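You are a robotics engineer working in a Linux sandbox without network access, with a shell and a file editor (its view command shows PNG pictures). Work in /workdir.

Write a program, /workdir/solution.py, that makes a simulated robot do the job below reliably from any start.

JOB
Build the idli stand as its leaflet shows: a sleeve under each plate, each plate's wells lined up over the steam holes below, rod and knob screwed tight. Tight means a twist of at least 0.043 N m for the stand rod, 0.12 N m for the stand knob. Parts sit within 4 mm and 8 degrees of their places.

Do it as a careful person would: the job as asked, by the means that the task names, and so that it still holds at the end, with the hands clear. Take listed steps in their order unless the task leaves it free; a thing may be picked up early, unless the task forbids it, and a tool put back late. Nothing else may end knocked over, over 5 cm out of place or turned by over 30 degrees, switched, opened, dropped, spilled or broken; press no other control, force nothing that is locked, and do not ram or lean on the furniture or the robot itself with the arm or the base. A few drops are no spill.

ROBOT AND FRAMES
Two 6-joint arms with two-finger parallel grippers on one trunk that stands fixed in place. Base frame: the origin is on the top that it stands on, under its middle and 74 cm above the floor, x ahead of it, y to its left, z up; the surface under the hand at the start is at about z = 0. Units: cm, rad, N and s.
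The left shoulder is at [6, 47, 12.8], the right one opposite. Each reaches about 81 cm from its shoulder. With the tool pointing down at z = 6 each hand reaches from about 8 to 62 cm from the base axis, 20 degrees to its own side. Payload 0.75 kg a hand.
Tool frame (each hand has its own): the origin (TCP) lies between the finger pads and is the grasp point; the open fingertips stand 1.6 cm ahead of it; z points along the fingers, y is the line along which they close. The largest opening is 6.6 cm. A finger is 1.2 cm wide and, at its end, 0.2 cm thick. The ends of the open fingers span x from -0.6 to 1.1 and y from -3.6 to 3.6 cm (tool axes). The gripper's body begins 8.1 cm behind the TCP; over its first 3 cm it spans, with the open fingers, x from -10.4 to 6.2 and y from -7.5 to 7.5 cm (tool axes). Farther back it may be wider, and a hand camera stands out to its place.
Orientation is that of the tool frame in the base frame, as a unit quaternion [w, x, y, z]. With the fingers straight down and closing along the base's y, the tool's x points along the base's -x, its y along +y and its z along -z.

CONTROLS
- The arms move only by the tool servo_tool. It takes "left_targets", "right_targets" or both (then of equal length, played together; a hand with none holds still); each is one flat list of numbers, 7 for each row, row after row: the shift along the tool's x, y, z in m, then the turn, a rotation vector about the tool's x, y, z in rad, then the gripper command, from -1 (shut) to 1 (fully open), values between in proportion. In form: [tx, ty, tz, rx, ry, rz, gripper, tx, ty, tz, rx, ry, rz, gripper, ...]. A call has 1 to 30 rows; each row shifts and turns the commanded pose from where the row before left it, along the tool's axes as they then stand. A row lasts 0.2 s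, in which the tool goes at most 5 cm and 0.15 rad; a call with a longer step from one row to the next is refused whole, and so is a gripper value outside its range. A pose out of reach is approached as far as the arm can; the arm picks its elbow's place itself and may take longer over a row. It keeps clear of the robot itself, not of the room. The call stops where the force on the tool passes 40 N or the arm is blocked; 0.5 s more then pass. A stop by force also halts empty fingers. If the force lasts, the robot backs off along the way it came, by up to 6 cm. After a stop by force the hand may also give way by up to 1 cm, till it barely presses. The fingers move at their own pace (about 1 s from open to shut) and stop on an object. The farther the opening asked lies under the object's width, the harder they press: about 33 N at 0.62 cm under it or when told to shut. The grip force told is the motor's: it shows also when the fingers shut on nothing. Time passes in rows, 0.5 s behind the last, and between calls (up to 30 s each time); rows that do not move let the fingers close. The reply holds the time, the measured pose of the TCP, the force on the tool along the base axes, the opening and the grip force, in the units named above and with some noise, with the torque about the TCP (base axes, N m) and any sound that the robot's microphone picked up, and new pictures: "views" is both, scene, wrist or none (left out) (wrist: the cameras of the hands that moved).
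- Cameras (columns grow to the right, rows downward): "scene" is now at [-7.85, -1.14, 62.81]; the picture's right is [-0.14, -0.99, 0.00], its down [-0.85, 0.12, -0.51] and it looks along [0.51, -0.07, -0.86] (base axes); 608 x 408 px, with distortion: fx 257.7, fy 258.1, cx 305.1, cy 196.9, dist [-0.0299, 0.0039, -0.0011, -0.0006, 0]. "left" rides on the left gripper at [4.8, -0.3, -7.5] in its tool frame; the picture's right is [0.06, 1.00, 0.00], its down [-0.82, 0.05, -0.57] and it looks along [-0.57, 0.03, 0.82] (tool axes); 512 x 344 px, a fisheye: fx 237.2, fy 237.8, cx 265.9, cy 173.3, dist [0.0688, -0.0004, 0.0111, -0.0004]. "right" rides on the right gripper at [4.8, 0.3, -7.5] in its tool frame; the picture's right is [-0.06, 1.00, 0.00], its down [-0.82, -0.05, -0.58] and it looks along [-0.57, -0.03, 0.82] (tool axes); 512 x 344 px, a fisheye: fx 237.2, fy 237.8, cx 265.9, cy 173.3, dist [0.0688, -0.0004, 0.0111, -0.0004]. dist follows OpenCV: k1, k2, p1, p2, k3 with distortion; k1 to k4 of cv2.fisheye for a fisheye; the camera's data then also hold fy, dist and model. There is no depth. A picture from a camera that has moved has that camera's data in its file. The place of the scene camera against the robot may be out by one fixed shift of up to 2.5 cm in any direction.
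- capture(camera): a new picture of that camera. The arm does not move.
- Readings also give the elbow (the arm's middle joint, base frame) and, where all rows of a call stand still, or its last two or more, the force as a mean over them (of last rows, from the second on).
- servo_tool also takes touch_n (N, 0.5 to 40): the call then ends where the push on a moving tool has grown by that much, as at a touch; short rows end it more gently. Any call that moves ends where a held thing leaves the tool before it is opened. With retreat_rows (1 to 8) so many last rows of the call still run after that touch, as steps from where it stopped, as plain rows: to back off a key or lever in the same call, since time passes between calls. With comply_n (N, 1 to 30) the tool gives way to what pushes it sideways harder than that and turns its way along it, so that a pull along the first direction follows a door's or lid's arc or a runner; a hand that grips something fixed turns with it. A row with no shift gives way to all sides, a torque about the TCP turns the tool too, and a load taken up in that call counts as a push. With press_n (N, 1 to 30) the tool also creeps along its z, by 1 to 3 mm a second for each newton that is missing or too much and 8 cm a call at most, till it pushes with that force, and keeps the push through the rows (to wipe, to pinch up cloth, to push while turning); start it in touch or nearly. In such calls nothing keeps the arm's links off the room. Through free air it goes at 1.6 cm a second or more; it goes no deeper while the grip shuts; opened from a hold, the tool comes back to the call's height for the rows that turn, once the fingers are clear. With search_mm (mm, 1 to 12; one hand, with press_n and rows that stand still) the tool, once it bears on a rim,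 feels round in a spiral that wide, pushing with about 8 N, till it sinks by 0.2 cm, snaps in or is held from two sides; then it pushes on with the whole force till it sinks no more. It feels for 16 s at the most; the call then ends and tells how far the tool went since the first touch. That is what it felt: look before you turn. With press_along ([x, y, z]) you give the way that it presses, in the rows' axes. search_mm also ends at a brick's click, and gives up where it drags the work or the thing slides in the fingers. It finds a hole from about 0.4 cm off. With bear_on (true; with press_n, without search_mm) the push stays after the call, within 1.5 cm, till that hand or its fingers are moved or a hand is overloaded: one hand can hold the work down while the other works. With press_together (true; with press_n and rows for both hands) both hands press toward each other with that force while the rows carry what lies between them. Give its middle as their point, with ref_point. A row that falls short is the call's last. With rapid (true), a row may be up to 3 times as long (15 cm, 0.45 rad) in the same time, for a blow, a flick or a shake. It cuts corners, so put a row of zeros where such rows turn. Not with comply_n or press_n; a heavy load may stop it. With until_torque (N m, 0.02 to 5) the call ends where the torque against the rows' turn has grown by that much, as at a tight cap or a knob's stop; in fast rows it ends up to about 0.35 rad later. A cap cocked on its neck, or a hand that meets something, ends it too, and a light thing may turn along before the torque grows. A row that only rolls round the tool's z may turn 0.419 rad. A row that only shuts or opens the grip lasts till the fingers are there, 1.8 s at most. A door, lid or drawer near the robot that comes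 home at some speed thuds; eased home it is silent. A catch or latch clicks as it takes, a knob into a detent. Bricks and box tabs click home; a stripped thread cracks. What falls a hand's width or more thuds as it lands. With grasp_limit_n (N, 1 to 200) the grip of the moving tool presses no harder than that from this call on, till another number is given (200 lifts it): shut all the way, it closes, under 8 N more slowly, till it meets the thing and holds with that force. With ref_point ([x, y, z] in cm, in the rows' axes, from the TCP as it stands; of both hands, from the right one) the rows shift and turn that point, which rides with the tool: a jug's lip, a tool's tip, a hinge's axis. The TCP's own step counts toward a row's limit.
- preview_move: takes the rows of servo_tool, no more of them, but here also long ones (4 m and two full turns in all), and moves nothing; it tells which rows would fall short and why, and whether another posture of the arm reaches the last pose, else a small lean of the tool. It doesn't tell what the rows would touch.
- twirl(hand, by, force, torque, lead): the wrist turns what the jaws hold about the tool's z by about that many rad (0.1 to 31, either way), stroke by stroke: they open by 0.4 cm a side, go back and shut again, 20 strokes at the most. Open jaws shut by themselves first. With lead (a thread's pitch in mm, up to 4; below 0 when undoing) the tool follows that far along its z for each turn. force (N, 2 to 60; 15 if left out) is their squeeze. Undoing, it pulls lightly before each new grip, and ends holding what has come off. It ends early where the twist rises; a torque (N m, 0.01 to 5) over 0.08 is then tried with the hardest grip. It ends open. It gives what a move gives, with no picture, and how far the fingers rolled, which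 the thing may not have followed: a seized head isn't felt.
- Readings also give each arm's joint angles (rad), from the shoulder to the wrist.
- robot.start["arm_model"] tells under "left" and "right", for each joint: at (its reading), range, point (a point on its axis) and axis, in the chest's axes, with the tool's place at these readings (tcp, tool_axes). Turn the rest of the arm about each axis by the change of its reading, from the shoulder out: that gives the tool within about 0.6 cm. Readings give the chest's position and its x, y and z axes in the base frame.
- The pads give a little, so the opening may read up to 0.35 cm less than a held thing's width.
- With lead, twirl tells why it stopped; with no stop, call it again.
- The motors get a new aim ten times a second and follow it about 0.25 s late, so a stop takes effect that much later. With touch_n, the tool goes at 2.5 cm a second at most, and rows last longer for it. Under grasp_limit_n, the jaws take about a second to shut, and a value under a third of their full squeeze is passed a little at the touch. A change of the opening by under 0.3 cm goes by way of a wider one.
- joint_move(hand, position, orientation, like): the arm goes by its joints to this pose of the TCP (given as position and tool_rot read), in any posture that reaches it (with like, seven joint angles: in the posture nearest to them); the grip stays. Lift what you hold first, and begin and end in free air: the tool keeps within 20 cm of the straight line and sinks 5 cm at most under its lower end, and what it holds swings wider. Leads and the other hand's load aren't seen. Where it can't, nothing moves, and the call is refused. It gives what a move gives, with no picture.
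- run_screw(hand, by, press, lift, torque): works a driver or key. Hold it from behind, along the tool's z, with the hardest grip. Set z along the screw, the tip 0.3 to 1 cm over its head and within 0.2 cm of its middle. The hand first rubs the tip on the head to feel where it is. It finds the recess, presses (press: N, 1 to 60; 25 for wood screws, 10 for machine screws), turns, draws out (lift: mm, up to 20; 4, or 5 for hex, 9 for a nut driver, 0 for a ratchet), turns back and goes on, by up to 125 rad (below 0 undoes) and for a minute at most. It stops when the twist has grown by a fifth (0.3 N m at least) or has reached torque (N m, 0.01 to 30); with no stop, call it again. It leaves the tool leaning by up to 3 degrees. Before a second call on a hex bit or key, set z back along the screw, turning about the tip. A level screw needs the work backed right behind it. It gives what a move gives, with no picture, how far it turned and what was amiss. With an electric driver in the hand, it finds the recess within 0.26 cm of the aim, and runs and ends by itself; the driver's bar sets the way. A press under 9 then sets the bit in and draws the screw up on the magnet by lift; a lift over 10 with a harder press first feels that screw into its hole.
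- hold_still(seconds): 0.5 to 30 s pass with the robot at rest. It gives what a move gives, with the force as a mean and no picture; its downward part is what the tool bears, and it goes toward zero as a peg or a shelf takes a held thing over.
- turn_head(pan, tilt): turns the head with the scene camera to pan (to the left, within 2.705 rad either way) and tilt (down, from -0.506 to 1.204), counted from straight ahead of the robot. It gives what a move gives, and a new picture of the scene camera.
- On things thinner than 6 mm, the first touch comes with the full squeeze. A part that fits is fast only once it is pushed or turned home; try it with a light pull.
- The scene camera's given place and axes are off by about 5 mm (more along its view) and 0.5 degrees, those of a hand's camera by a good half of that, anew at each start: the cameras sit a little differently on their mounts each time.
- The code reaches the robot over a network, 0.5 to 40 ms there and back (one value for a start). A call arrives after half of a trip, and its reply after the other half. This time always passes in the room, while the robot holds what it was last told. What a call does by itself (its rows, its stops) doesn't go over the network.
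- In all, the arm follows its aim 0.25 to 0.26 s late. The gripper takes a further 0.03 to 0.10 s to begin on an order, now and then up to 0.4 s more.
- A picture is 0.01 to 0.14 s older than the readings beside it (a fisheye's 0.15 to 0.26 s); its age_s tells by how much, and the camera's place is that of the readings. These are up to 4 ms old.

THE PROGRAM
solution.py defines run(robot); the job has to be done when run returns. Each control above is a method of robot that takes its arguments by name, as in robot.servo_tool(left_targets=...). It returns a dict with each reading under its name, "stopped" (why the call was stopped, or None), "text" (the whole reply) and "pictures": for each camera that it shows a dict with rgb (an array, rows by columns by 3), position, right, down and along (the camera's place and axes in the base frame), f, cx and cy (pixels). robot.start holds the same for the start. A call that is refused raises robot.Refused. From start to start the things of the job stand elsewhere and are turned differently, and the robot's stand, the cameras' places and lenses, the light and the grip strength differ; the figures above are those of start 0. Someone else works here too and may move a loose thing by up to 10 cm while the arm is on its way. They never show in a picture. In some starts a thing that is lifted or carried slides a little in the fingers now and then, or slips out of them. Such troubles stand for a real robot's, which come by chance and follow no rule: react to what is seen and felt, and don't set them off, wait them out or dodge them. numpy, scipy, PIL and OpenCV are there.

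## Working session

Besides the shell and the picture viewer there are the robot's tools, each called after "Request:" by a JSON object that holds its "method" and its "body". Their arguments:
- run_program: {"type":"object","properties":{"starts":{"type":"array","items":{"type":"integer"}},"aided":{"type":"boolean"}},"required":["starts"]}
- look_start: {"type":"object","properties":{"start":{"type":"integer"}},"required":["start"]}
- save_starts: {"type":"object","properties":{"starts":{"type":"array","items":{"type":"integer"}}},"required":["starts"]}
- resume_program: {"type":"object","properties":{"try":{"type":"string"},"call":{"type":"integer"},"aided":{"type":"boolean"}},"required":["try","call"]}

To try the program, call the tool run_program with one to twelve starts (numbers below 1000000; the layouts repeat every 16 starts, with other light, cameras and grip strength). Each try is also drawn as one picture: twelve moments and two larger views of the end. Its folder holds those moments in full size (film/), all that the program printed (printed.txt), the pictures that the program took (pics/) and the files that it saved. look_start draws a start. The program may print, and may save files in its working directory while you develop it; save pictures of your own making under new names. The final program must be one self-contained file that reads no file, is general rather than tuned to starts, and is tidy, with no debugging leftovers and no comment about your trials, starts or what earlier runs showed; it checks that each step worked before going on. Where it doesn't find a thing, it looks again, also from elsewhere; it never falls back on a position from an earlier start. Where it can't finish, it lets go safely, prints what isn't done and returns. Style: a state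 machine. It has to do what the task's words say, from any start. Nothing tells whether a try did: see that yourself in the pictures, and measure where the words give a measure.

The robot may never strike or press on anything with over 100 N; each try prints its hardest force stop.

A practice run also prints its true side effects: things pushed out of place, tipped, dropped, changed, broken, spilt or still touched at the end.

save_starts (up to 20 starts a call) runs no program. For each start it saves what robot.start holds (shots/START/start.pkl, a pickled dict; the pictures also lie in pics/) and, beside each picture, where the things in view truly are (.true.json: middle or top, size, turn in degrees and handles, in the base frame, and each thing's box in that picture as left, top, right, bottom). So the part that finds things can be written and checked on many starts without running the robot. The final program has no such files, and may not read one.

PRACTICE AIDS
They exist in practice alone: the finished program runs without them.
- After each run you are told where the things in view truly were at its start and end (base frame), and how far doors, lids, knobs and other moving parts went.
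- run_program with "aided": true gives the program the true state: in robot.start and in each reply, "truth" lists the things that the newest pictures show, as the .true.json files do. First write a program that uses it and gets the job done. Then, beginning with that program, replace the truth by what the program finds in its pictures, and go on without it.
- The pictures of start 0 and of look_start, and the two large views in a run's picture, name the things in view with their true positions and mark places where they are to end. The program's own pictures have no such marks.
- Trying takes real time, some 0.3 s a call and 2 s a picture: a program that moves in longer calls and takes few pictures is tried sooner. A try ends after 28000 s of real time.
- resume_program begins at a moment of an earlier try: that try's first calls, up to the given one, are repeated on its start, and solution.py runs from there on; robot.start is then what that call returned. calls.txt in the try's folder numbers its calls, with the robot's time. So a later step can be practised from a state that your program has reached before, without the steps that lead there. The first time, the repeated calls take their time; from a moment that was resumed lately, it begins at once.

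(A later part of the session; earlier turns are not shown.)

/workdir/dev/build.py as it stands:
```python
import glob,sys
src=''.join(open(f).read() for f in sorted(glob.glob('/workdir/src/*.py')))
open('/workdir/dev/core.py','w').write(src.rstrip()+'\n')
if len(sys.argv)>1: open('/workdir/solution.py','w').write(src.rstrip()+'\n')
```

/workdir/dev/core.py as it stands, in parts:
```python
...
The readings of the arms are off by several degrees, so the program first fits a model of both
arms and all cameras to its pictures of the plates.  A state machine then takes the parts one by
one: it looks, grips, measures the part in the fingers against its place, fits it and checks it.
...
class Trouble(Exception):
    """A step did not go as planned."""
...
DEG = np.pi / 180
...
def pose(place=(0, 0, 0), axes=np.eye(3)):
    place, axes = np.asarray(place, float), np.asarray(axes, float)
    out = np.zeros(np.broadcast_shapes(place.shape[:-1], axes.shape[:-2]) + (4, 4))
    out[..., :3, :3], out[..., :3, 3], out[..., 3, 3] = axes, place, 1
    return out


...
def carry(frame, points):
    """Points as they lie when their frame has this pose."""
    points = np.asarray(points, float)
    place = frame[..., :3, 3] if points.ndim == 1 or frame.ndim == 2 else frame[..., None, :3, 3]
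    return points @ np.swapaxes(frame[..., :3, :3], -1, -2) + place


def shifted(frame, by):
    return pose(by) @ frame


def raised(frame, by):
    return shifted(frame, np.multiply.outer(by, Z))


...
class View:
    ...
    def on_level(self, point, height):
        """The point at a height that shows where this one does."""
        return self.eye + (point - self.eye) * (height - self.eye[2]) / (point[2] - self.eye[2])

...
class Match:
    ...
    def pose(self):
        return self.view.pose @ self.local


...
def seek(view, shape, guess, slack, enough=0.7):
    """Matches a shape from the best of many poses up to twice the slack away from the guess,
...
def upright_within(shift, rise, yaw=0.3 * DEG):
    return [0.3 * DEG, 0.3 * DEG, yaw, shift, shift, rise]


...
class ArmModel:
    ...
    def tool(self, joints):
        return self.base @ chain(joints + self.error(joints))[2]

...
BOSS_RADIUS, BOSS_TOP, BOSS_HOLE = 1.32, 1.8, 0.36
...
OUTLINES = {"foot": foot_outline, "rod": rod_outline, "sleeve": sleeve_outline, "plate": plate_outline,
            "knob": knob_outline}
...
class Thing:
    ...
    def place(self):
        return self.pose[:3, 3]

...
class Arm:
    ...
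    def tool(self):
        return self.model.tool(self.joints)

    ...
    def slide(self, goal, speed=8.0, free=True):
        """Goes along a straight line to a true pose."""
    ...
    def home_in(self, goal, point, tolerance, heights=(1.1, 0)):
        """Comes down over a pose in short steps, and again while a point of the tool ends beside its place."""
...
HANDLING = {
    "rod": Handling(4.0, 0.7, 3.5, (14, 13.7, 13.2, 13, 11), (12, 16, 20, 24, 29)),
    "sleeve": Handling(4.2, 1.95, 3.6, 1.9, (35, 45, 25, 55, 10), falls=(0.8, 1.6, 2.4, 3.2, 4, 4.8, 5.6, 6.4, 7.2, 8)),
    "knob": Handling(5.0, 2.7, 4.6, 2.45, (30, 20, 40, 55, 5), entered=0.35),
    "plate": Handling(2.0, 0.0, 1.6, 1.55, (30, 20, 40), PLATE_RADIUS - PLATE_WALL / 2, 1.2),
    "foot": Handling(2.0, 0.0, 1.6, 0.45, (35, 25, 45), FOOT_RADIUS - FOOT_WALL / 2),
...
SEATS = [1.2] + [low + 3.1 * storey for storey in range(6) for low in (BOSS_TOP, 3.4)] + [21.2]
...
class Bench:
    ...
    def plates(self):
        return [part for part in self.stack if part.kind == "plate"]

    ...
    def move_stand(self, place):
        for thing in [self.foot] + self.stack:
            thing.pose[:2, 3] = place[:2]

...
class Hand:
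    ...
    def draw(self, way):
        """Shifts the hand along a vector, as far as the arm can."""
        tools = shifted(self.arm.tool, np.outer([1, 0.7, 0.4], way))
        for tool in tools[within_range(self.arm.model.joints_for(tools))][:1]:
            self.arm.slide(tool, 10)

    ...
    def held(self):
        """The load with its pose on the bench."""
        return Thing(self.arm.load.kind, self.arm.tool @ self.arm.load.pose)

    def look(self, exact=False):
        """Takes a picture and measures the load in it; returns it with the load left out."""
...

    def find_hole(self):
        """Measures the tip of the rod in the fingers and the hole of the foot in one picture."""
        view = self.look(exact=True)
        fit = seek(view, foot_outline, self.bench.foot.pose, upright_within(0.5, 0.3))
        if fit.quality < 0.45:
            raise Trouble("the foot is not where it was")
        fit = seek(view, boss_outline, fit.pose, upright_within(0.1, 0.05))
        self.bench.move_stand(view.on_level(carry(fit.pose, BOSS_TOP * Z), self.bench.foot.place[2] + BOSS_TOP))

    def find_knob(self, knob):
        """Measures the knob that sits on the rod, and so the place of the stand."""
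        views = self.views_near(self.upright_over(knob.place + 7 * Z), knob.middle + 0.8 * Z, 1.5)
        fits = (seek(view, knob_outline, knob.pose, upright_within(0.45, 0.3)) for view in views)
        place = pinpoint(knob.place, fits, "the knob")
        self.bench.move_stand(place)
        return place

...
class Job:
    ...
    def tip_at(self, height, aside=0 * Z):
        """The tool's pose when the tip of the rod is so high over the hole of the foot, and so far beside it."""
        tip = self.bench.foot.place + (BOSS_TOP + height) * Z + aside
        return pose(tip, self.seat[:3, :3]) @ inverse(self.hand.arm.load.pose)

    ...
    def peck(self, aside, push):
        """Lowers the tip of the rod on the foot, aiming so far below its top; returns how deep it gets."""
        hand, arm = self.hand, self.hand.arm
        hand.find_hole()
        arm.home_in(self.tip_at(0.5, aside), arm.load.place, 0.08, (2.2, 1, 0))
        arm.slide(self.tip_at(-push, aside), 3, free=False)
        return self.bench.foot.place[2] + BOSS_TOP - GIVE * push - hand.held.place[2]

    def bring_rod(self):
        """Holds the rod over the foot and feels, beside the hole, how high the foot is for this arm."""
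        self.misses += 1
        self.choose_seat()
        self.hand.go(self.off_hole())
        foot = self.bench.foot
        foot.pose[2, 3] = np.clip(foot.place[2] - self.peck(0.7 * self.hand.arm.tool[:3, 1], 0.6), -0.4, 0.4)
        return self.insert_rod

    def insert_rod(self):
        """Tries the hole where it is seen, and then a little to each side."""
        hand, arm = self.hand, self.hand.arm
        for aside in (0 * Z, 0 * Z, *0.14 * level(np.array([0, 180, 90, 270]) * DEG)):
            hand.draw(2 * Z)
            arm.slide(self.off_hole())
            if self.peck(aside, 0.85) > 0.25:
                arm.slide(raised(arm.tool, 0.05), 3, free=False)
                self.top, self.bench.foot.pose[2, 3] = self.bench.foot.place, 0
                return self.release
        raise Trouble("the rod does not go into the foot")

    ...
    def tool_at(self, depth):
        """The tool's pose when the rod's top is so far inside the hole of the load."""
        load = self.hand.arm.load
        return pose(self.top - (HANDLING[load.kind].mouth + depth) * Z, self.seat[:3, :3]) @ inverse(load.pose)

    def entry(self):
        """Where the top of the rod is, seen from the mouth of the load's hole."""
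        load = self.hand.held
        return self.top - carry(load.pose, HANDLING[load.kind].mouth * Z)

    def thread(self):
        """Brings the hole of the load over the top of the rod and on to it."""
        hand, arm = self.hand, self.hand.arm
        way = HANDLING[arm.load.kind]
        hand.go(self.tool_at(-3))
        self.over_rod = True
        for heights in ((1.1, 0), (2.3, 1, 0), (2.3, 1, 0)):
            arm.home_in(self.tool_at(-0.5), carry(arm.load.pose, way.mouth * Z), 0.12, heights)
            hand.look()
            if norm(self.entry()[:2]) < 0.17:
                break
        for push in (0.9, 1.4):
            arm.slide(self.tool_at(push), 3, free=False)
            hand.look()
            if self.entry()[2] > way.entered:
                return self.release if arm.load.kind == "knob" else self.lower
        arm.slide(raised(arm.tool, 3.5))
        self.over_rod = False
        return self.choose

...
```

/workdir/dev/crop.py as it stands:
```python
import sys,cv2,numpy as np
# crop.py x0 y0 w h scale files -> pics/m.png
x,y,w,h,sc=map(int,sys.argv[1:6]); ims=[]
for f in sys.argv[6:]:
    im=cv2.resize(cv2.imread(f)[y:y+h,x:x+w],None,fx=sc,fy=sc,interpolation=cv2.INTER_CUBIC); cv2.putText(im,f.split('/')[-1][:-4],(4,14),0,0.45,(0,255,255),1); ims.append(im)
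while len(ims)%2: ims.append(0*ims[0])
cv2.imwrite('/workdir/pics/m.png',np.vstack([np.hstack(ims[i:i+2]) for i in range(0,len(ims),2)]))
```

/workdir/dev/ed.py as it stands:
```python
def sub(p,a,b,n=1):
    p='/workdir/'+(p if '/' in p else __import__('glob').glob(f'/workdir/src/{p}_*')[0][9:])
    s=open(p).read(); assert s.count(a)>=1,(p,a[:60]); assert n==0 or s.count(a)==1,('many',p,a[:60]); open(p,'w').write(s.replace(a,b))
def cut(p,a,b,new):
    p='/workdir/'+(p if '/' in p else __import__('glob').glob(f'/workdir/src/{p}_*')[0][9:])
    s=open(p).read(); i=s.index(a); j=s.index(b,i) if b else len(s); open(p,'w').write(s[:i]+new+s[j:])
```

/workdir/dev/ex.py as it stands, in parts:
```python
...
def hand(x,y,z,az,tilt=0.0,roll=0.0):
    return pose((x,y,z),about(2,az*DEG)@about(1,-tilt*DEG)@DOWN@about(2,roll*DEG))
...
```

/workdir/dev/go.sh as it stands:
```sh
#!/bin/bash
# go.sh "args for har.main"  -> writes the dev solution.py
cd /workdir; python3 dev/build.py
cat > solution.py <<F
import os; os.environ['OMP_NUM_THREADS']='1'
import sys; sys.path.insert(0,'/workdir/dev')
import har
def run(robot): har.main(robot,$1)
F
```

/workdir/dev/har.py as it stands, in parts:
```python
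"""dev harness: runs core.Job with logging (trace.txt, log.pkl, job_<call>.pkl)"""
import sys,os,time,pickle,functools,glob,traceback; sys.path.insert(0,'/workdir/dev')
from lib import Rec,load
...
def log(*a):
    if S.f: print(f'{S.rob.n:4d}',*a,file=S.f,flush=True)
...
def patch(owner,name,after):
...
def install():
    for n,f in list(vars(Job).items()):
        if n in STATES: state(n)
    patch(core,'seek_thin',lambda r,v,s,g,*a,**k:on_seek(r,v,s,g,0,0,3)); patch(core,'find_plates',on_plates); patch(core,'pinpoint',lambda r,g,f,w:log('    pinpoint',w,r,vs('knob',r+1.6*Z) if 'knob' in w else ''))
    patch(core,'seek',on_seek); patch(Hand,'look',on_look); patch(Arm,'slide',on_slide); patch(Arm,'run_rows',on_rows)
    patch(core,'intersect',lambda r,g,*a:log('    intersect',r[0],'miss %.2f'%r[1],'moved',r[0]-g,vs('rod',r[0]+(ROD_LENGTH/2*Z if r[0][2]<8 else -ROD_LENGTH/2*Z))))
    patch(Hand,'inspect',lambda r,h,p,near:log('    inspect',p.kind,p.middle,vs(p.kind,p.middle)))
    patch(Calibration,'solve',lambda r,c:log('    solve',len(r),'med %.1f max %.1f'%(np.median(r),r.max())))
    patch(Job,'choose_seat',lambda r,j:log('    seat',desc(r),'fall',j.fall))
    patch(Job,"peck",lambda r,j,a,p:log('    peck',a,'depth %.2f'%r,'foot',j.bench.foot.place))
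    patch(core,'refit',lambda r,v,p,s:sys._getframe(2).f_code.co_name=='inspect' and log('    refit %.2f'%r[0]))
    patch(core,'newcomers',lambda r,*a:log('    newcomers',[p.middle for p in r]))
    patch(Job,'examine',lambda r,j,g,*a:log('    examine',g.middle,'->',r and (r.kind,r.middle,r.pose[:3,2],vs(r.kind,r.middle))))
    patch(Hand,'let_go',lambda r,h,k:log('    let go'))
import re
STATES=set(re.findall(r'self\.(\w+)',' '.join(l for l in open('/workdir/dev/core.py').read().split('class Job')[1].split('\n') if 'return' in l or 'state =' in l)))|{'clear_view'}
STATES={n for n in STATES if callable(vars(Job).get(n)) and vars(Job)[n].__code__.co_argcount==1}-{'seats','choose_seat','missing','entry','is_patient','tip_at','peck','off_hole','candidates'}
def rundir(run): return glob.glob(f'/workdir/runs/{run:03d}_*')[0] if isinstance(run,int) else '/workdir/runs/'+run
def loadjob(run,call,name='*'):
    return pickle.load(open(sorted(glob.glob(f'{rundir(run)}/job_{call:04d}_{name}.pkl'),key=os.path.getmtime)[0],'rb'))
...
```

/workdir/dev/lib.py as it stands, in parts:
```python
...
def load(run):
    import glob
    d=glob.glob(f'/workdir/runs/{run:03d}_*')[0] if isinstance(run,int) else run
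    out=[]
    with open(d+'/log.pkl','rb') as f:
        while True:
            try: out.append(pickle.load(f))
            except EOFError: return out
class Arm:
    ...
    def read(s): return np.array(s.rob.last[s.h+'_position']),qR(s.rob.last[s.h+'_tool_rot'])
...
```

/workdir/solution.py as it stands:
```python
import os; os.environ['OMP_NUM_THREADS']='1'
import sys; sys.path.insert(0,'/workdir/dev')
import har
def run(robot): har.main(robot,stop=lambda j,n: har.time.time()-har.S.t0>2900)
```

```bash
cd /workdir && cat > dev/pic.py <<'F'
# pic.py RUN x0 y0 w h scale cols calls... -> pics/m.png (from log.pkl)
import sys; sys.path.insert(0,'/workdir/dev')
import har,cv2,numpy as np,os
from lib import load
d=har.rundir(int(sys.argv[1])); L=load(d); off=int(open(d+'/offset').read()) if os.path.exists(d+'/offset') else 0
x,y,w,h=map(int,sys.argv[2:6]); sc=float(sys.argv[6]); cols=int(sys.argv[7]); ims=[]
for c in sys.argv[8:]:
    P=L[int(c)-off][2]['pictures']; im=np.ascontiguousarray(list(P.values())[0]['rgb'][y:y+h,x:x+w,::-1])
    im=cv2.resize(im,None,fx=sc,fy=sc,interpolation=cv2.INTER_CUBIC); cv2.putText(im,c,(4,14),0,0.45,(0,255,255),1); ims.append(im)
H=max(i.shape[0] for i in ims);W=max(i.shape[1] for i in ims)
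ims=[cv2.copyMakeBorder(i,0,H-i.shape[0],0,W-i.shape[1],0) for i in ims]
while len(ims)%cols: ims.append(0*ims[0])
cv2.imwrite('/workdir/pics/m.png',np.vstack([np.hstack(ims[i:i+cols]) for i in range(0,len(ims),cols)]))
F
rm dev/crop.py; python3 dev/pic.py 37 166 60 200 170 3 2 50 60 73 83 && echo ok
```

```text
ok
```

View /workdir/pics/m.png

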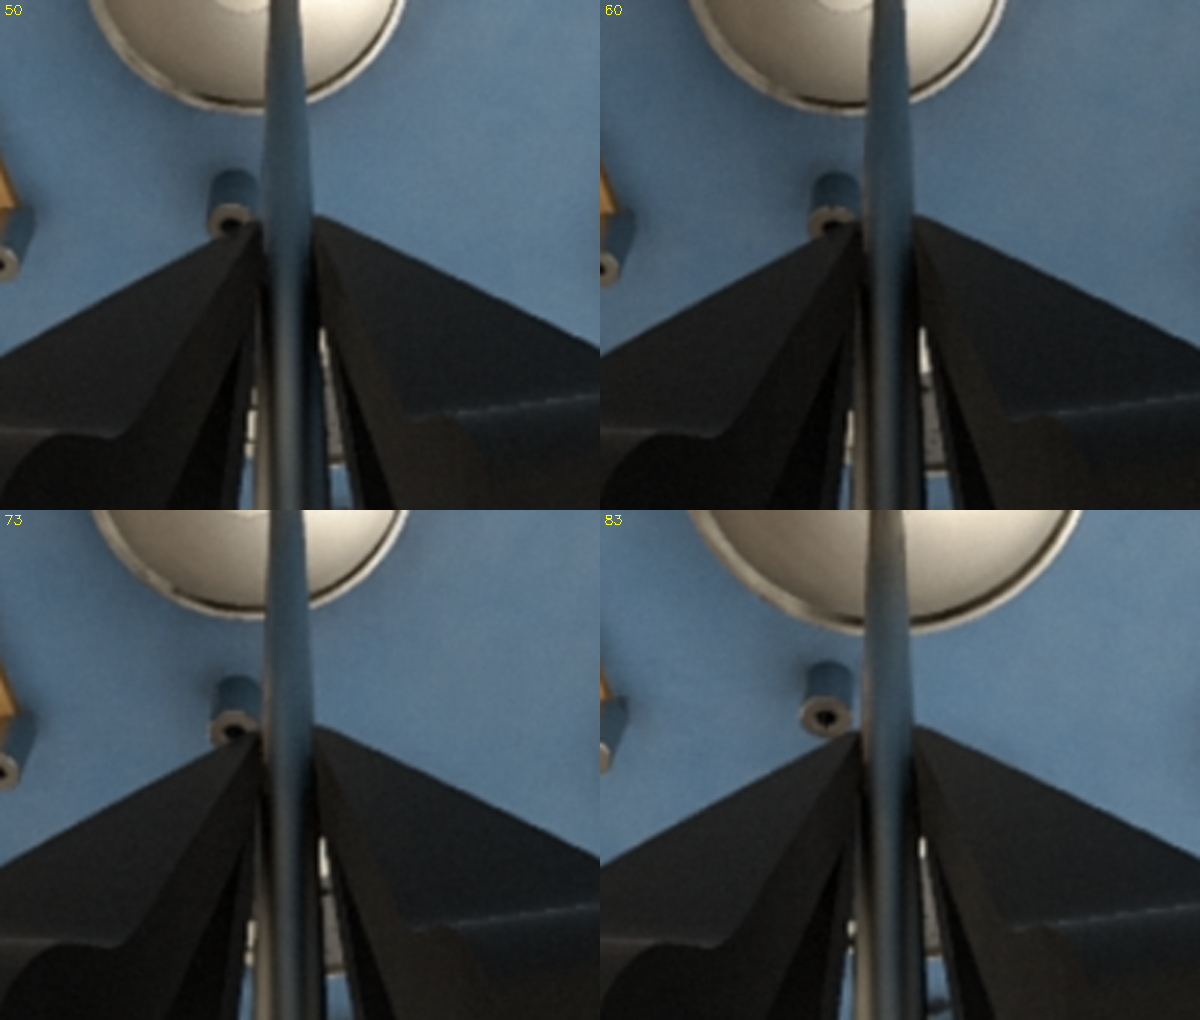

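```bash
cd /workdir && python3 dev/pic.py 37 205 0 100 80 6 2 50 60 73 83 && echo ok; sed -n '/^def tip_outline/,/^def /p' src/40_parts.py;  sed -n '/^def find_thread/,/^def /p;/^def seek_thin/,/^def /p' src/*.py; sed -n '/^def seek(/,/^def /p' src/*.py
```

```text
ok
def tip_outline(eye, shaft=10.0):
    """The lower end of the rod with so much of its shaft."""
    return np.vstack([limbs(eye, THREAD_RADIUS, 0.1, TIP_LENGTH - 0.35, 6, EITHER),
                      near_arc(eye, 0.03, THREAD_RADIUS - 0.02, 8, EITHER),
                      near_arc(eye, TIP_LENGTH, ROD_RADIUS - 0.02, 5, EITHER),
                      limbs(eye, ROD_RADIUS, TIP_LENGTH + 0.1, TIP_LENGTH + shaft, int(4 * shaft), EITHER)])


def rod_outline(eye):
def seek_thin(view, shape, guess, aside=1.1, rise=0.5):
    """Matches an end of the rod.  Its highlights look like edges, so the search goes in fine
    steps and asks for calm just outside the outline."""
    eye = carry(inverse(guess), view.eye)
    outline, pixel = shape(eye), norm(eye) / view.focal[0]
    wider = outline.copy()
    wider[:, :3] += 3 * pixel * outline[:, 6:9]
    u, w = np.meshgrid(np.arange(-aside, aside, 0.5 * pixel), np.arange(-rise, rise, pixel))
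    frames = guess @ pose(u.reshape(-1, 1) * level(heading(eye) + np.pi / 2) + w.reshape(-1, 1) * Z)
    marks = scores(view, outline, frames, 0.8, 0.1) - 0.6 * scores(view, wider, frames, 0.8, 0.1)
    best = frames[np.argmax(marks - 0.04 * ((u / aside) ** 2 + (w / rise) ** 2).ravel())]
    return match(view, shape, best, upright_within(0.15, 0.15), (1.3, 1.3))


def upright_within(shift, rise, yaw=0.3 * DEG):
def find_thread(view, end, grip):
    """How much nearer to the grip than was thought the smooth shaft of the rod gives way to the
    stripes of a thread.  This end of the rod has the pose given, and the grip is so far from it."""
    heights = np.arange(grip - 0.5, -1, -0.02)
    face = 0.35 * level(heading(carry(inverse(end), view.eye)) + np.linspace(-0.7, 0.7, 9))
    pixels = view.project(carry(end, face[:, None] + heights[:, None] * Z))
    stripes = (abs(np.gradient(np.log(view.colours(pixels).mean(-1) + 20), axis=1)) * view.shows(pixels)).mean(0)
    return next(iter(heights[stripes > 0.03] - TIP_LENGTH + 0.1), 0.0)


def find_fingers(picture, arm):
def seek(view, shape, guess, slack, enough=0.7):
    """Matches a shape from the best of many poses up to twice the slack away from the guess,
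    and from near the guess as well if the quality of that is not enough."""
    eye = carry(inverse(guess), view.eye)
    outline, slack, fits = shape(eye), np.asarray(slack, float), []
    blur = max(slack[3:].max(), slack[:2].max() * norm(outline[:, :3], axis=1).mean()) * view.focal[0] / norm(eye)
    for scales in ((2, 0.7), (0.9, 0.3)):
        best = guess
        for scale in scales:
            frames = best @ nudge(scale * slack * SCATTER)
            width = np.clip(0.15 * scale * blur, 1, 5)
            best = frames[scores(view, outline, frames, width).argmax()]
        fits.append(match(view, shape, guess, slack, (2.5 * width, width + 1, 1.5, 1.5), best))
        if fits[0].quality >= enough:
            break
    return max(fits, key=lambda fit: fit.quality)


def seek_thin(view, shape, guess, aside=1.1, rise=0.5):
```

View /workdir/pics/m.png

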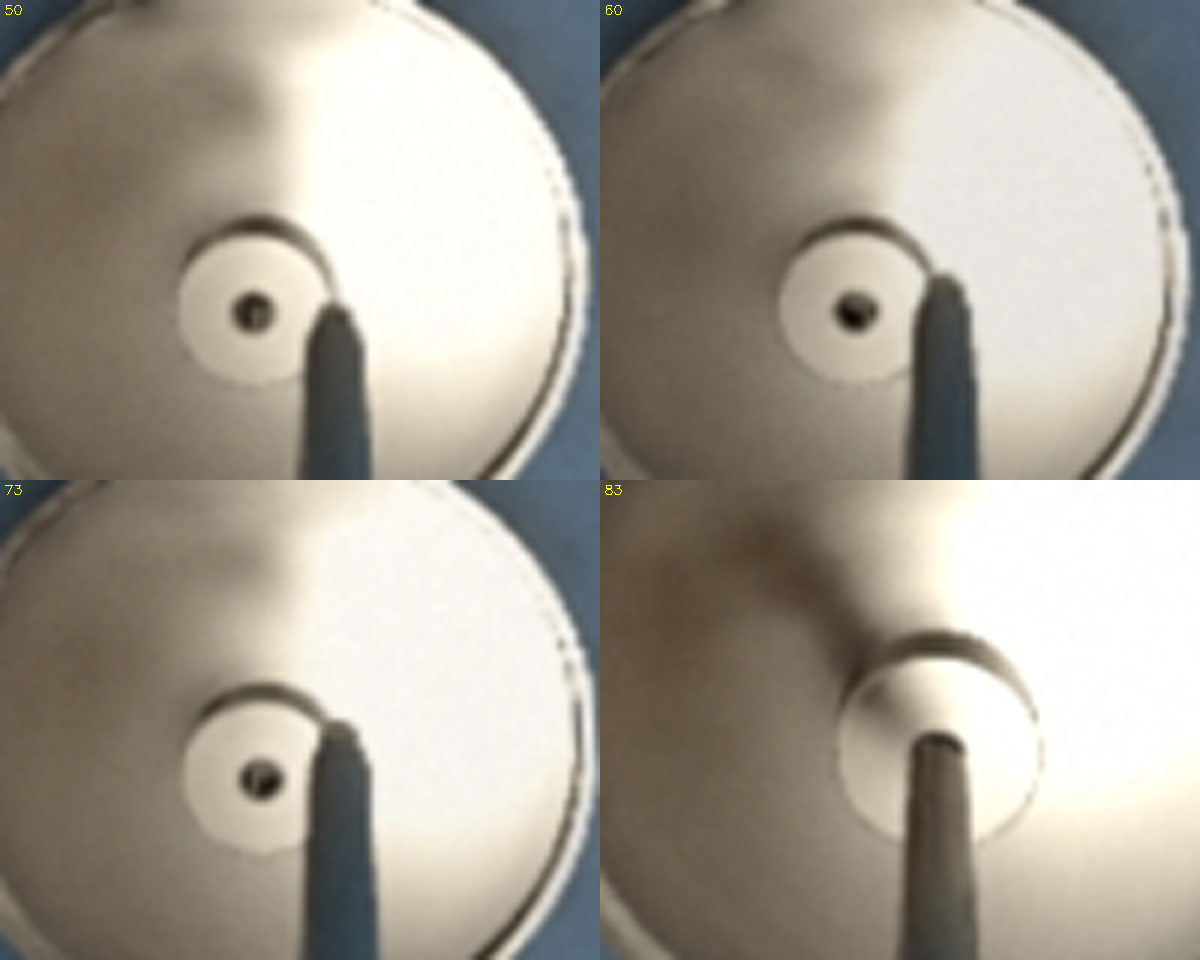

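```bash
cd /workdir && grep -n "HANDLING" -A12 src/65_plans.py | sed -n 1,32p; awk '/== plan n=13/{f=1} f' runs/032_*/trace.txt | cut -c1-170 | head -70
```

```text
23:HANDLING = {
24-    "rod": Handling(4.0, 0.7, 3.5, (14, 13.7, 13.2, 13, 11), (12, 16, 20, 24, 29)),
25-    "sleeve": Handling(4.2, 1.95, 3.6, 1.9, (35, 45, 25, 55, 10), falls=(0.8, 1.6, 2.4, 3.2, 4, 4.8, 5.6, 6.4, 7.2, 8)),
26-    "knob": Handling(5.0, 2.7, 4.6, 2.45, (30, 20, 40, 55, 5), entered=0.35),
27-    "plate": Handling(2.0, 0.0, 1.6, 1.55, (30, 20, 40), PLATE_RADIUS - PLATE_WALL / 2, 1.2),
28-    "foot": Handling(2.0, 0.0, 1.6, 0.45, (35, 25, 45), FOOT_RADIUS - FOOT_WALL / 2),
29-}
30-# The grips on a lying part: azimuths from its axis, tilts, and the place on its axis.  The first
31-# will do to fit it, the others only to put it elsewhere.
32-ALONG, ACROSS = ((0, np.pi), (-25, -15, -35, 0, 35, 45)), ((np.pi / 2, -np.pi / 2), (0, 25, 45, 55))
33-LYING_GRIPS = {"sleeve": [(*ALONG, 1.4), (*ACROSS, 1.4)], "knob": [(*ALONG, 2.3), (*ACROSS, 1.6)],
34-               "rod": [((0,), (-25, -35, -15), 4.5), (*ALONG, 10.5), (*ALONG, 6.0), (*ALONG, 15.0)]}
35-
--
39:    return HANDLING[kind].width if abs(hold[1, 2]) < 0.7 else 2 * BODIES[kind][0][5] - 0.2
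40-
41-
42-def pointing(azimuths, tilts):
43-    """Tool poses, by azimuth and tilt, whose fingers lean from straight down toward the azimuth."""
44-    return pose(axes=about(2, np.asarray(azimuths)[..., None]) @ about(1, -np.array(tilts) * DEG) @ DOWN)
45-
46-
47-def placed(tools, point, place):
48-    """The tool poses shifted so that a point of the tool lies at a place."""
49-    return shifted(tools, place - carry(tools, point))
50-
51-
--
60:    way, found = HANDLING[part.kind], []
61-    families = [(AZIMUTHS[1::2] if part.kind == "plate" else AZIMUTHS, way.tilts, way.height)]
62-    for azimuths, tilts, height in LYING_GRIPS[part.kind][:4 if any_way else 1] if part.lying else families:
63-        tools, place = pointing(azimuths, tilts), carry(inverse(part.frame) @ part.pose, np.multiply.outer(height, Z))
 538 == plan n=13 right t=824 real=2050
 538    right knob [  9.89 -32.45   1.58] az-150 t30
 538 == pick n=13 right t=824 real=2050
 540     inspect knob [  9.86 -32.39   1.55] | true [9.4, -32.6, 1.6] err [-0.02  0.03 -0.05] yaw -119.0 tilt 0
 541     slide r z 5.8 miss [0.06 0.13 0.1 ] [ 0.  -0.1 -0.4] F [0.2, 0.2, 1.3]
 542     inspect knob [  9.89 -32.31   1.56] | true [9.4, -32.6, 1.6] err [ 0.01  0.11 -0.04] yaw -119.0 tilt 0
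 543     slide r z 3.9 miss [-0.01 -0.01  0.01] [ 0.2 -0.4 -0.2] F [0.7, 0.4, 1.4]
 544     slide r z 2.8 miss [ 0.01 -0.03  0.08] [0.4 0.2 0.2] F [0.1, 0.3, 1.0]
 546     slide r z 9.8 miss [0.01 0.05 0.06] [-0.2  0.   0.1] F [-0.2, -0.6, -2.1]
 547     seek look q0.59 s0.71 d[-0.03  0.   -0.04] r[ 0.1 -0.3 -0.1]
 547     held knob [  9.86 -32.32   8.59] tilt 0.6 yaw 30.1 w 2.85 | true [9.4, -32.6, 8.6] err [-0.02  0.1  -0.01] yaw -119.0 tilt 0
 547 == choose n=13 right t=840 real=2093
 547 == aim n=13 right t=840 real=2093
 547     seat az75 t30 fall 0.0
 550     seek look q0.66 s0.71 d[ 0.01 -0.    0.02] r[-0. -0.  0.]
 550     held knob [ 28.83 -14.12  24.67] tilt 0.3 yaw -104.7 w 2.85 | true [28.7, -14.4, 24.6] err [-0.2  -0.04  0.07] yaw 107.0 tilt 1
 550     seek <genexpr> q0.64 s1.00 d[-0.01  0.02  0.02] r[-0.  0. -0.]
 553     seek look q0.37 s0.71 d[ 0. -0. -0.] r[ 0.  -0.3 -0. ]
 553     held knob [12.79 -8.21 27.54] tilt 0.0 yaw -105.2 w 2.85 | true [12.6, -8.3, 27.4] err [-0.1  -0.12  0.14] yaw 106.0 tilt 1
 553     seek <genexpr> q0.68 s1.00 d[ 0.02 -0.02  0.29] r[-0. -0. -0.]
 553     intersect [ 18.9  -10.2   21.84] miss 0.09 moved [ 0.04 -0.02  0.14] | true [18.7, -10.4, 11.2] err [-0.1  -0.05  0.09] yaw -46.0 tilt 0
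 555     seek look q0.51 s0.71 d[0.01 0.   0.  ] r[-0.3 -0.4  0.2]
 555     held knob [ 20.88 -12.16  27.65] tilt 0.4 yaw -105.1 w 2.85 | true [20.7, -12.4, 27.5] err [-0.14 -0.03  0.15] yaw 106.0 tilt 1
 555     seek <genexpr> q0.47 s1.00 d[ 0.05 -0.04  0.19] r[-0. -0. -0.]
 555     intersect [ 18.91 -10.22  21.81] miss 0.05 moved [ 0.05 -0.03  0.11] | true [18.7, -10.4, 11.2] err [-0.1  -0.07  0.06] yaw -46.0 tilt 0
 555     intersect [ 18.92 -10.19  21.9 ] miss 0.04 moved [ 0.06 -0.    0.2 ] | true [18.7, -10.4, 11.2] err [-0.09 -0.04  0.15] yaw -46.0 tilt 0
 555     pinpoint the top of the rod [ 18.92 -10.19  21.9 ] 
 555 == thread n=13 right t=853 real=2131
 557     slide r z 26.4 miss [0.16 0.04 0.05] [-0.1 -0.1 -0.1] F [-0.3, 0.0, 0.7]
 558     slide r z 25.3 miss [-0.22  0.02  0.09] [-0.2 -0.   0.3] F [1.6, 3.2, 1.7]
 559     slide r z 27.6 miss [0.05 0.04 0.16] [ 0.4  0.2 -0.2] F [-1.4, -1.7, -1.7]
 560     slide r z 26.3 miss [ 0.03 -0.11 -0.01] [-0.1 -0.2 -0.2] F [1.3, 2.3, 1.5]
 561     slide r z 25.3 miss [ 0.05 -0.04 -0.07] [-0.2 -0.1  0.2] F [-1.1, -0.3, 0.4]
 562     seek look q0.65 s0.71 d[-0.01 -0.    0.01] r[-0.   0.6  0. ]
 562     held knob [ 18.97 -10.23  23.9 ] tilt 0.7 yaw -104.8 w 2.85 | true [18.8, -10.5, 23.8] err [-0.13  0.02  0.1 ] yaw 107.0 tilt 2
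 563     slide r z 23.9 miss [-0.08  0.02  0.36] [ 0.6  0.  -0.2] F [1.5, 2.4, 3.7]
 564     seek look q0.63 s0.71 d[ 0.01 -0.   -0.02] r[-0.1  0.2  0. ]
 564     held knob [ 18.83 -10.17  22.98] tilt 0.5 yaw -105.2 w 2.85 | true [18.7, -10.4, 22.8] err [-0.17 -0.03  0.18] yaw 106.0 tilt 0
 564 == release n=13 right t=862 real=2167
 566     slide r z 29.3 miss [0.03 0.12 0.27] [ 0.2  0.2 -0. ] F [0.3, 0.8, -1.7]
 566     let go
 566 == check n=14 right t=864 real=2175
 568     seek find_seated q0.80 s1.00 d[-0.07 -0.07  0.25] r[-0. -0. -0.]
 568 == survey n=14 right t=866 real=2180
 570   loose  foot [ 18.92 -10.19] | true [18.7, -10.4, 0.9] err [-0.09 -0.04 -0.01] yaw 75.0 tilt 0
 570 == choose n=14 right t=869 real=2190
 570 == screw_knob n=14 right t=869 real=2190
 572     seek <genexpr> q0.90 s0.98 d[ 0.05 -0.06  0.32] r[0. 0. 0.]
 575     seek <genexpr> q0.61 s0.95 d[0.1  0.02 0.36] r[-0.  0.  0.]
 575     intersect [ 18.89 -10.25  21.37] miss 0.05 moved [-0.03 -0.06  0.37] | true [18.7, -10.4, 11.2] err [-0.12 -0.1  -0.38] yaw -46.0 tilt 0
 575     pinpoint the knob [ 18.89 -10.25  21.37] | true [18.7, -10.4, 22.8] err [-0.12 -0.1   0.17] yaw 106.0 tilt 0
 578     slide r z 27.0 miss [ 0.02 -0.09  0.11] [ 0.2 -0.1  0.2] F [1.5, 3.7, 1.8]
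 579     slide r z 25.7 miss [-0.13  0.04  0.04] [ 0.3 -0.   0.3] F [1.0, 4.6, 1.2]
 580     slide r z 24.7 miss [ 0.08 -0.14  0.08] [-0.1 -0.1 -0.3] F [1.2, 3.8, 1.9]
 581     slide r z 27.0 miss [-0.07  0.14 -0.1 ] [0.  0.1 0.1] F [-0.6, -3.3, -2.5]
 582     slide r z 25.7 miss [0.14 0.   0.12] [-0.   0.2  0.1] F [2.1, 3.8, 1.6]
 583     slide r z 24.7 miss [-0.04 -0.02 -0.09] [-0.1  0.1 -0. ] F [2.1, 4.8, 1.5]
 586     TRUE before wind back M [-0.08, 0.06, 0.01] q6 0.019 [('eeve', 15.6, 123.0), ('late', 20.1, 150.0), ('late', 17.0, -150.0), ('knob', 22.8, 106.0)] [[18.7, -10.4,
 588     roll 5.4 {'grasp_limit_n': 8} None q6 2.69 M [0.07, -0.02, 0.01] F [0.0, -2.5, 0.3] [ 18.96 -10.32  24.55] 2.91
 590     TRUE before wind back M [0.07, 0.0, 0.0] q6 2.698 [('eeve', 15.6, 120.0), ('late', 20.1, 147.0), ('late', 17.0, -153.0), ('knob', 22.8, 157.0)] [[18.8, -10.5, 22
 592     roll 5.4 {'grasp_limit_n': 8} None q6 2.69 M [-0.09, -0.01, 0.02] F [0.7, 2.7, 0.9] [ 18.78 -10.11  24.48] 2.91
 594     TRUE before wind back M [-0.03, 0.0, 0.05] q6 2.696 [('eeve', 15.6, 118.0), ('late', 20.1, 145.0), ('late', 17.0, -155.0), ('knob', 22.7, -151.0)] [[18.7, -10.4,
 596     roll 5.4 {'grasp_limit_n': 8} None q6 2.70 M [0.01, 0.03, 0.03] F [0.6, 1.0, 0.4] [ 18.83 -10.2   24.31] 2.85
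 598     TRUE before wind back M [0.01, 0.07, -0.01] q6 2.703 [('eeve', 15.6, 118.0), ('late', 20.1, 145.0), ('late', 17.0, -155.0), ('knob', 22.6, -99.0)] [[18.7, -10.4,
 600     roll 5.4 {'grasp_limit_n': 8} None q6 2.70 M [0.09, -0.11, 0.05] F [1.3, 0.0, 2.9] [ 18.89 -10.21  24.19] 2.91
 602     TRUE before wind back M [0.05, -0.08, -0.04] q6 2.702 [('eeve', 15.6, 118.0), ('late', 20.1, 145.0), ('late', 17.0, -155.0), ('knob', 22.5, -48.0)] [[18.7, -10.4
 604     roll 5.4 {'grasp_limit_n': 8} None q6 2.69 M [-0.05, -0.06, 0.01] F [0.1, 1.1, 3.3] [ 18.86 -10.22  24.05] 2.91
 606     TRUE before wind back M [-0.03, -0.05, 0.01] q6 2.696 [('eeve', 15.6, 118.0), ('late', 20.1, 145.0), ('late', 17.0, -155.0), ('knob', 22.4, 3.0)] [[18.7, -10.4, 
 608     roll 5.4 {'grasp_limit_n': 8} None q6 2.70 M [0.03, -0.15, 0.02] F [-0.3, -0.8, 2.5] [ 18.91 -10.24  23.92] 2.85
 610     TRUE before wind back M [-0.03, -0.14, 0.06] q6 2.702 [('eeve', 15.6, 117.0), ('late', 20.1, 144.0), ('late', 17.0, -157.0), ('knob', 22.3, 53.0)] [[18.7, -10.4,
```

```bash
cd /workdir && cat dev/ed.py && grep -n "^OUTLINES" -A2 src/*.py && sed -n '/^def upright_within/,/^$/p' src/*.py && cat > /tmp/t.py <<'F'
import sys; sys.path.insert(0,'/workdir/dev')
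from har import *
def views(run,call,name,calls):
    job,_,G=loadjob(run,call,name); L=load(rundir(run))
    for c in calls:
        job.rig.reading=[e[2] for e in L[:c+1] if 'left_position' in e[2]][-1]
        class R:
            Refused=RuntimeError
            def capture(s,**k): return L[c][2]
        job.rig.robot=R(); yield c,job,job.hand.look()
for c,job,v in views(32,555,'thread',[562,564]):
    h=job.hand; p=job.bench.plates[-1]
    for dz in (0,.5,1,-.5):
        f=seek(v,plate_outline,raised(p.pose,dz),upright_within(.5,.3,2*DEG)); print(c,dz,'q%.2f s%.2f'%(f.quality,f.shown),f.pose[:3,3],'gap %.2f'%(h.held.place[2]-f.pose[2,3]),p.place)
for c,job,v in views(37,57,'insert_rod',[60,73,83,84,89,95]):
    h=job.hand; p=job.bench.foot
    for g in (p.pose,shifted(p.pose,h.held.place-1.2*Z-p.place)):
        f=seek(v,foot_outline,g,upright_within(.5,.3)); print(c,'q%.2f s%.2f'%(f.quality,f.shown),f.pose[:3,3],'gap %.2f'%(h.held.place[2]-f.pose[2,3]),h.held.place)
F
OMP_NUM_THREADS=1 python3 /tmp/t.py
```

```text
def sub(p,a,b,n=1):
    p='/workdir/'+(p if '/' in p else __import__('glob').glob(f'/workdir/src/{p}_*')[0][9:])
    s=open(p).read(); assert s.count(a)>=1,(p,a[:60]); assert n==0 or s.count(a)==1,('many',p,a[:60]); open(p,'w').write(s.replace(a,b))
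def cut(p,a,b,new):
    p='/workdir/'+(p if '/' in p else __import__('glob').glob(f'/workdir/src/{p}_*')[0][9:])
    s=open(p).read(); i=s.index(a); j=s.index(b,i) if b else len(s); open(p,'w').write(s[:i]+new+s[j:])
src/40_parts.py:108:OUTLINES = {"foot": foot_outline, "rod": rod_outline, "sleeve": sleeve_outline, "plate": plate_outline,
src/40_parts.py-109-            "knob": knob_outline}
src/40_parts.py-110-
def upright_within(shift, rise, yaw=0.3 * DEG):
    return [0.3 * DEG, 0.3 * DEG, yaw, shift, shift, rise]

562 0 q0.93 s0.54 [ 18.85 -10.19  18.99] gap 3.31 [ 18.92 -10.19  18.9 ]
562 0.5 q0.93 s0.54 [ 18.85 -10.19  18.99] gap 3.31 [ 18.92 -10.19  18.9 ]
562 1 q0.93 s0.54 [ 18.85 -10.19  19.  ] gap 3.31 [ 18.92 -10.19  18.9 ]
562 -0.5 q0.93 s0.54 [ 18.85 -10.19  18.99] gap 3.31 [ 18.92 -10.19  18.9 ]
564 0 q0.92 s0.45 [ 18.84 -10.19  19.  ] gap 2.38 [ 18.92 -10.19  18.9 ]
564 0.5 q0.92 s0.45 [ 18.84 -10.2   19.  ] gap 2.38 [ 18.92 -10.19  18.9 ]
564 1 q0.42 s0.45 [ 18.69 -10.29  19.19] gap 2.19 [ 18.92 -10.19  18.9 ]
564 -0.5 q0.93 s0.46 [ 18.84 -10.19  18.99] gap 2.38 [ 18.92 -10.19  18.9 ]
60 q0.91 s0.78 [ 23.01 -12.21   0.07] gap 6.30 [ 21.44 -13.71   6.37]
60 q0.13 s0.71 [ 21.5  -13.3    5.17] gap 1.20 [ 21.44 -13.71   6.37]
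73 q0.97 s0.74 [ 22.98 -12.25   0.09] gap 6.09 [ 21.53 -14.06   6.19]
73 q0.16 s0.71 [ 22.33 -13.71   5.06] gap 1.13 [ 21.53 -14.06   6.19]
83 q0.20 s0.59 [ 21.82 -12.43   0.01] gap 6.13 [ 21.38 -13.77   6.15]
83 q0.76 s0.69 [ 21.37 -13.75   5.15] gap 0.99 [ 21.38 -13.77   6.15]
84 q0.20 s0.61 [ 21.9  -12.47   0.01] gap 6.13 [ 21.36 -13.53   6.15]
84 q0.75 s0.68 [ 21.37 -13.75   5.15] gap 0.99 [ 21.36 -13.53   6.15]
89 q0.18 s0.76 [ 22.61 -12.69  -0.01] gap 5.78 [ 21.04 -14.09   5.77]
89 q0.76 s0.68 [ 21.08 -14.26   4.76] gap 1.02 [ 21.04 -14.09   5.77]
95 q0.13 s0.77 [ 23.01 -12.56   0.07] gap 5.87 [ 21.36 -14.09   5.94]
95 q0.73 s0.68 [ 21.4  -14.2    4.91] gap 1.03 [ 21.36 -14.09   5.94]
```

```bash
cd /workdir && cat > /tmp/e.py <<'F'
import sys; sys.path.insert(0,'/workdir/dev')
from ed import *
cut('75','    def find_hole(self):','    def find_knob(self','''    def match_below(self, view, part, gap):
        """Matches a part where it was, and so far under the load in case it hangs from that."""
        guesses = part.pose, shifted(part.pose, self.held.place - gap * Z - part.place)
        return max((seek(view, OUTLINES[part.kind], guess, upright_within(0.5, 0.3, 2 * DEG)) for guess in guesses),
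                   key=lambda fit: fit.quality)

    def find_hole(self):
        """Measures the tip of the rod in the fingers and the hole of the foot in one picture.
        Tells whether the tip has caught in the hole, so that the foot hangs on the rod."""
        view, foot = self.look(exact=True), self.bench.foot
        fit = self.match_below(view, foot, SEATS[0])
        if fit.quality < 0.45:
            raise Trouble("the foot is not where it was")
        caught = self.held.place[2] - fit.pose[2, 3] < BOSS_TOP + 1
        if not caught:
            fit = seek(view, boss_outline, fit.pose, upright_within(0.1, 0.05))
            self.bench.move_stand(view.on_level(carry(fit.pose, BOSS_TOP * Z), foot.place[2] + BOSS_TOP))
        return caught

''')
sub('80','''        hand, arm = self.hand, self.hand.arm
        hand.find_hole()
        arm.home_in(self.tip_at(0.5''','''        hand, arm = self.hand, self.hand.arm
        arm.home_in(self.tip_at(0.5''')
sub('80','''        foot = self.bench.foot
        foot.pose[2, 3] = np.clip(foot.place[2] - self.peck(0.7 * self.hand.arm.tool[:3, 1], 0.6), -0.4, 0.4)
''','''        if not self.hand.find_hole():
            foot, depth = self.bench.foot, self.peck(0.7 * self.hand.arm.tool[:3, 1], 0.6)
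            foot.pose[2, 3] = np.clip(foot.place[2] - depth, -0.4, 0.4)
''')
sub('80','''"""Tries the hole where it is seen, and then a little to each side."""''','''"""Tries the hole where it is seen, and then a little to each side.  The rod is in when it
        sinks well, or when the foot comes up with it."""''')
sub('80','''            if self.peck(aside, 0.85) > 0.25:''','''            caught = hand.find_hole()
            if self.peck(aside, 0.85) > 0.35 or caught:''')
sub('80','''    def thread(self):
        """Brings the hole of the load over the top of the rod and on to it."""''','''    def is_on_rod(self):
        """Looks whether the load has gone on.  The knob goes only a little way, and is measured against the top plate."""
        hand, view = self.hand, self.hand.look()
        if hand.arm.load.kind == "knob":
            gap = SEATS[-1] - SEATS[-2]
            fit = hand.match_below(view, self.bench.plates[-1], gap)
            if fit.quality > 0.5:
                return hand.held.place[2] - fit.pose[2, 3] < gap + 0.3
        return self.entry()[2] > HANDLING[hand.arm.load.kind].entered

    def thread(self):
        """Brings the hole of the load over the top of the rod and on to it.  If two pushes seem to
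        fail, a light pull shows whether it has caught after all."""''')
sub('80','''        for push in (0.9, 1.4):
            arm.slide(self.tool_at(push), 3, free=False)
            hand.look()
            if self.entry()[2] > way.entered:
                return self.release if arm.load.kind == "knob" else self.lower
        arm.slide(raised(arm.tool, 3.5))
''','''        for push in (0.9, 1.4, -1.2):
            arm.slide(self.tool_at(push), 3, free=False)
            if self.is_on_rod():
                return self.lower
        hand.draw(2 * Z)
''')
sub('dev/har.py',"'off_hole','candidates'}","'off_hole','candidates','is_on_rod'}")
sub('dev/har.py',"    patch(Hand,'let_go'","    patch(Hand,'match_below',lambda r,h,v,p,g:log('    below q%.2f gap %.2f'%(r.quality,h.held.place[2]-r.pose[2,3])))\n    patch(Hand,'let_go'")
F
python3 /tmp/e.py && python3 dev/build.py && cat dev/rp.py && OMP_NUM_THREADS=1 python3 dev/rp.py 37 57:insert_rod 2>&1 | grep -v genexpr | tail -12; OMP_NUM_THREADS=1 python3 dev/rp.py 32 555:thread 2>&1 | tail -8
```

```text
"rp.py RUN call:state ... : replay single states with the present code"
import sys; sys.path.insert(0,'/workdir/dev')
from har import *
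install()
for a in sys.argv[2:]:
    c,n=a.split(':'); job,name=replay(int(sys.argv[1]),int(c),n); t=time.time()
    try: getattr(job,name)()
    except (Stop,AssertionError,Trouble,KeyError) as e: print('   end',S.rob.n,repr(e))
    print('   cpu %.1f'%(time.time()-t))
  76     slide r z 16.5 miss [0.09 0.04 0.2 ] [-0.1 -0.2 -0.3] F [-0.4, -0.1, 0.5]
  77     slide r z 18.8 miss [-0.1  -0.14  0.15] [ 0.  -0.1 -0.2] F [-0.5, 1.5, -2.9]
  78     slide r z 17.5 miss [ 0.12 -0.04  0.06] [0.1 0.  0. ] F [0.8, 1.0, 0.7]
  79     slide r z 16.5 miss [ 0.06  0.03 -0.12] [0.1 0.1 0.2] F [1.0, 0.8, 0.8]
  80     slide r z 15.1 miss [-0.02  0.48  0.55] [ 1.1 -0.4 -0.1] F [1.1, 1.6, 1.8]
  80     peck [0. 0. 0.] depth 0.15 foot [ 23.   -12.28   0.06]
  81     slide r z 17.7 miss [ 0.11 -0.04 -0.32] [-0.7  0.1 -0.2] F [0.7, -0.1, -5.3]
  82     slide r z 20.2 miss [-0.13  0.12 -0.06] [-0.2 -0.1  0.5] F [0.8, 0.8, -4.4]
  83     held rod [ 21.34 -13.68  16.7 ] tilt 0.5 yaw -29.5 w 0.68 
  83     below q0.76 gap 0.99
   end 84 AssertionError((84, 'capture', 'servo_tool'))
   cpu 1.0
 555 == thread n=13 right t=853 real=0
 557     slide r z 26.4 miss [0.16 0.04 0.05] [-0.1 -0.1 -0.1] F [-0.3, 0.0, 0.7]
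 558     slide r z 25.3 miss [-0.22  0.02  0.09] [-0.2 -0.   0.3] F [1.6, 3.2, 1.7]
 559     slide r z 27.6 miss [0.05 0.04 0.16] [ 0.4  0.2 -0.2] F [-1.4, -1.7, -1.7]
 560     slide r z 26.3 miss [ 0.03 -0.11 -0.01] [-0.1 -0.2 -0.2] F [1.3, 2.3, 1.5]
 561     slide r z 25.3 miss [ 0.05 -0.04 -0.07] [-0.2 -0.1  0.2] F [-1.1, -0.3, 0.4]
   end 562 AssertionError((562, 'servo_tool', 'capture'))
   cpu 0.1
```

```bash
cd /workdir && dev/go.sh "stop=lambda j,n: har.time.time()-har.S.t0>2900"
```

```text
(no output)
```

Request:
{"method": "run_program", "body": {"starts": [81]}}

```text
start 81: the program ran to its end; ended at 988 s after 628 calls; force stops 0; side effects: none; picture: runs/038_start81/film.png
truly, at the start (base frame, cm): idli stand foot middle [23.2, -12.5, 0.9], turned -90.0 degrees; spacer sleeve middle [35.2, -2.1, 2.4], turned -52.0 degrees; idli plate middle [21.5, 9.5, 1.2], turned -168.0 degrees; spacer sleeve middle [2.9, -15.3, 1.4], turned -32.0 degrees; idli plate middle [30.2, -37.3, 1.2], turned -44.0 degrees; spacer sleeve middle [13.3, -31.7, 1.4], turned -170.0 degrees; idli plate middle [16.0, 30.8, 1.2], turned -154.0 degrees; spacer sleeve middle [45.0, -2.6, 1.0], turned 94.0 degrees; idli plate middle [24.3, -59.6, 1.2], turned 114.0 degrees; spacer sleeve middle [24.7, -2.5, 1.4], turned -126.0 degrees; idli plate middle [41.0, 27.9, 1.2], turned 155.0 degrees; spacer sleeve middle [35.1, -22.6, 1.4], turned 64.0 degrees; idli plate middle [52.6, -46.1, 1.2], turned 55.0 degrees; stand rod middle [38.8, -3.0, 11.6], turned -88.0 degrees; stand knob middle [5.7, -20.7, 1.6], turned -127.0 degrees; sleeve holder middle [39.3, -10.0, 2.0], turned -88.0 degrees
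truly, at the end (base frame, cm): idli stand foot middle [20.5, -10.4, 0.9], turned -92.0 degrees; idli plate middle [20.6, -10.4, 4.6], turned -122.0 degrees; idli plate middle [20.5, -10.4, 7.7], turned -61.0 degrees; idli plate middle [20.6, -10.3, 10.8], turned -119.0 degrees; idli plate middle [20.5, -10.4, 17.0], turned -1.0 degrees; idli plate middle [20.6, -10.4, 13.9], turned 178.0 degrees; idli plate middle [20.5, -10.4, 20.1], turned 58.0 degrees; stand rod middle [20.5, -10.4, 11.2], turned -60.0 degrees; stand knob middle [20.5, -10.4, 22.2], turned 158.0 degrees; idli leaflet middle [56.3, -12.9, 13.3], turned -91.0 degrees
pick: the plate is not where it was
The idli stand is built.
calls 628 real 2488 stack 14 troubles Counter({10: 1})
```

```bash
cd /workdir; date -d @$(head -1 runs/038_start81/trace.txt | awk '{print int($4)}'); cat dev/prof.py; python3 dev/prof.py 38; uptime
```

```text
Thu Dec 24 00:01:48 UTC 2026
import sys,re,collections,glob
for run in sys.argv[1:]:
  for d in sorted(glob.glob(f'/workdir/runs/{run}*')):
    L=[(m[2],int(m[1]),float(m[3]),float(m[4])) for m in (re.match(r'\s*(\d+) == (\w+) .* t=(\d+) real=(\d+)',l) for l in open(d+'/trace.txt')) if m]
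    A=collections.defaultdict(lambda:[0,0,0,0])
    for a,b in zip(L,L[1:]):
        x=A[a[0]]; x[0]+=1; x[1]+=b[1]-a[1]; x[2]+=b[2]-a[2]; x[3]+=b[3]-a[3]
    print(d[-12:],' '.join(f'{k}:{v[0]}x {v[1]}c {v[2]:.0f}/{v[3]:.0f}s;' for k,v in A.items() if v[3]>3))
 00:44:52 up 14:50,  0 users,  load average: 0.11, 0.04, 0.02
```

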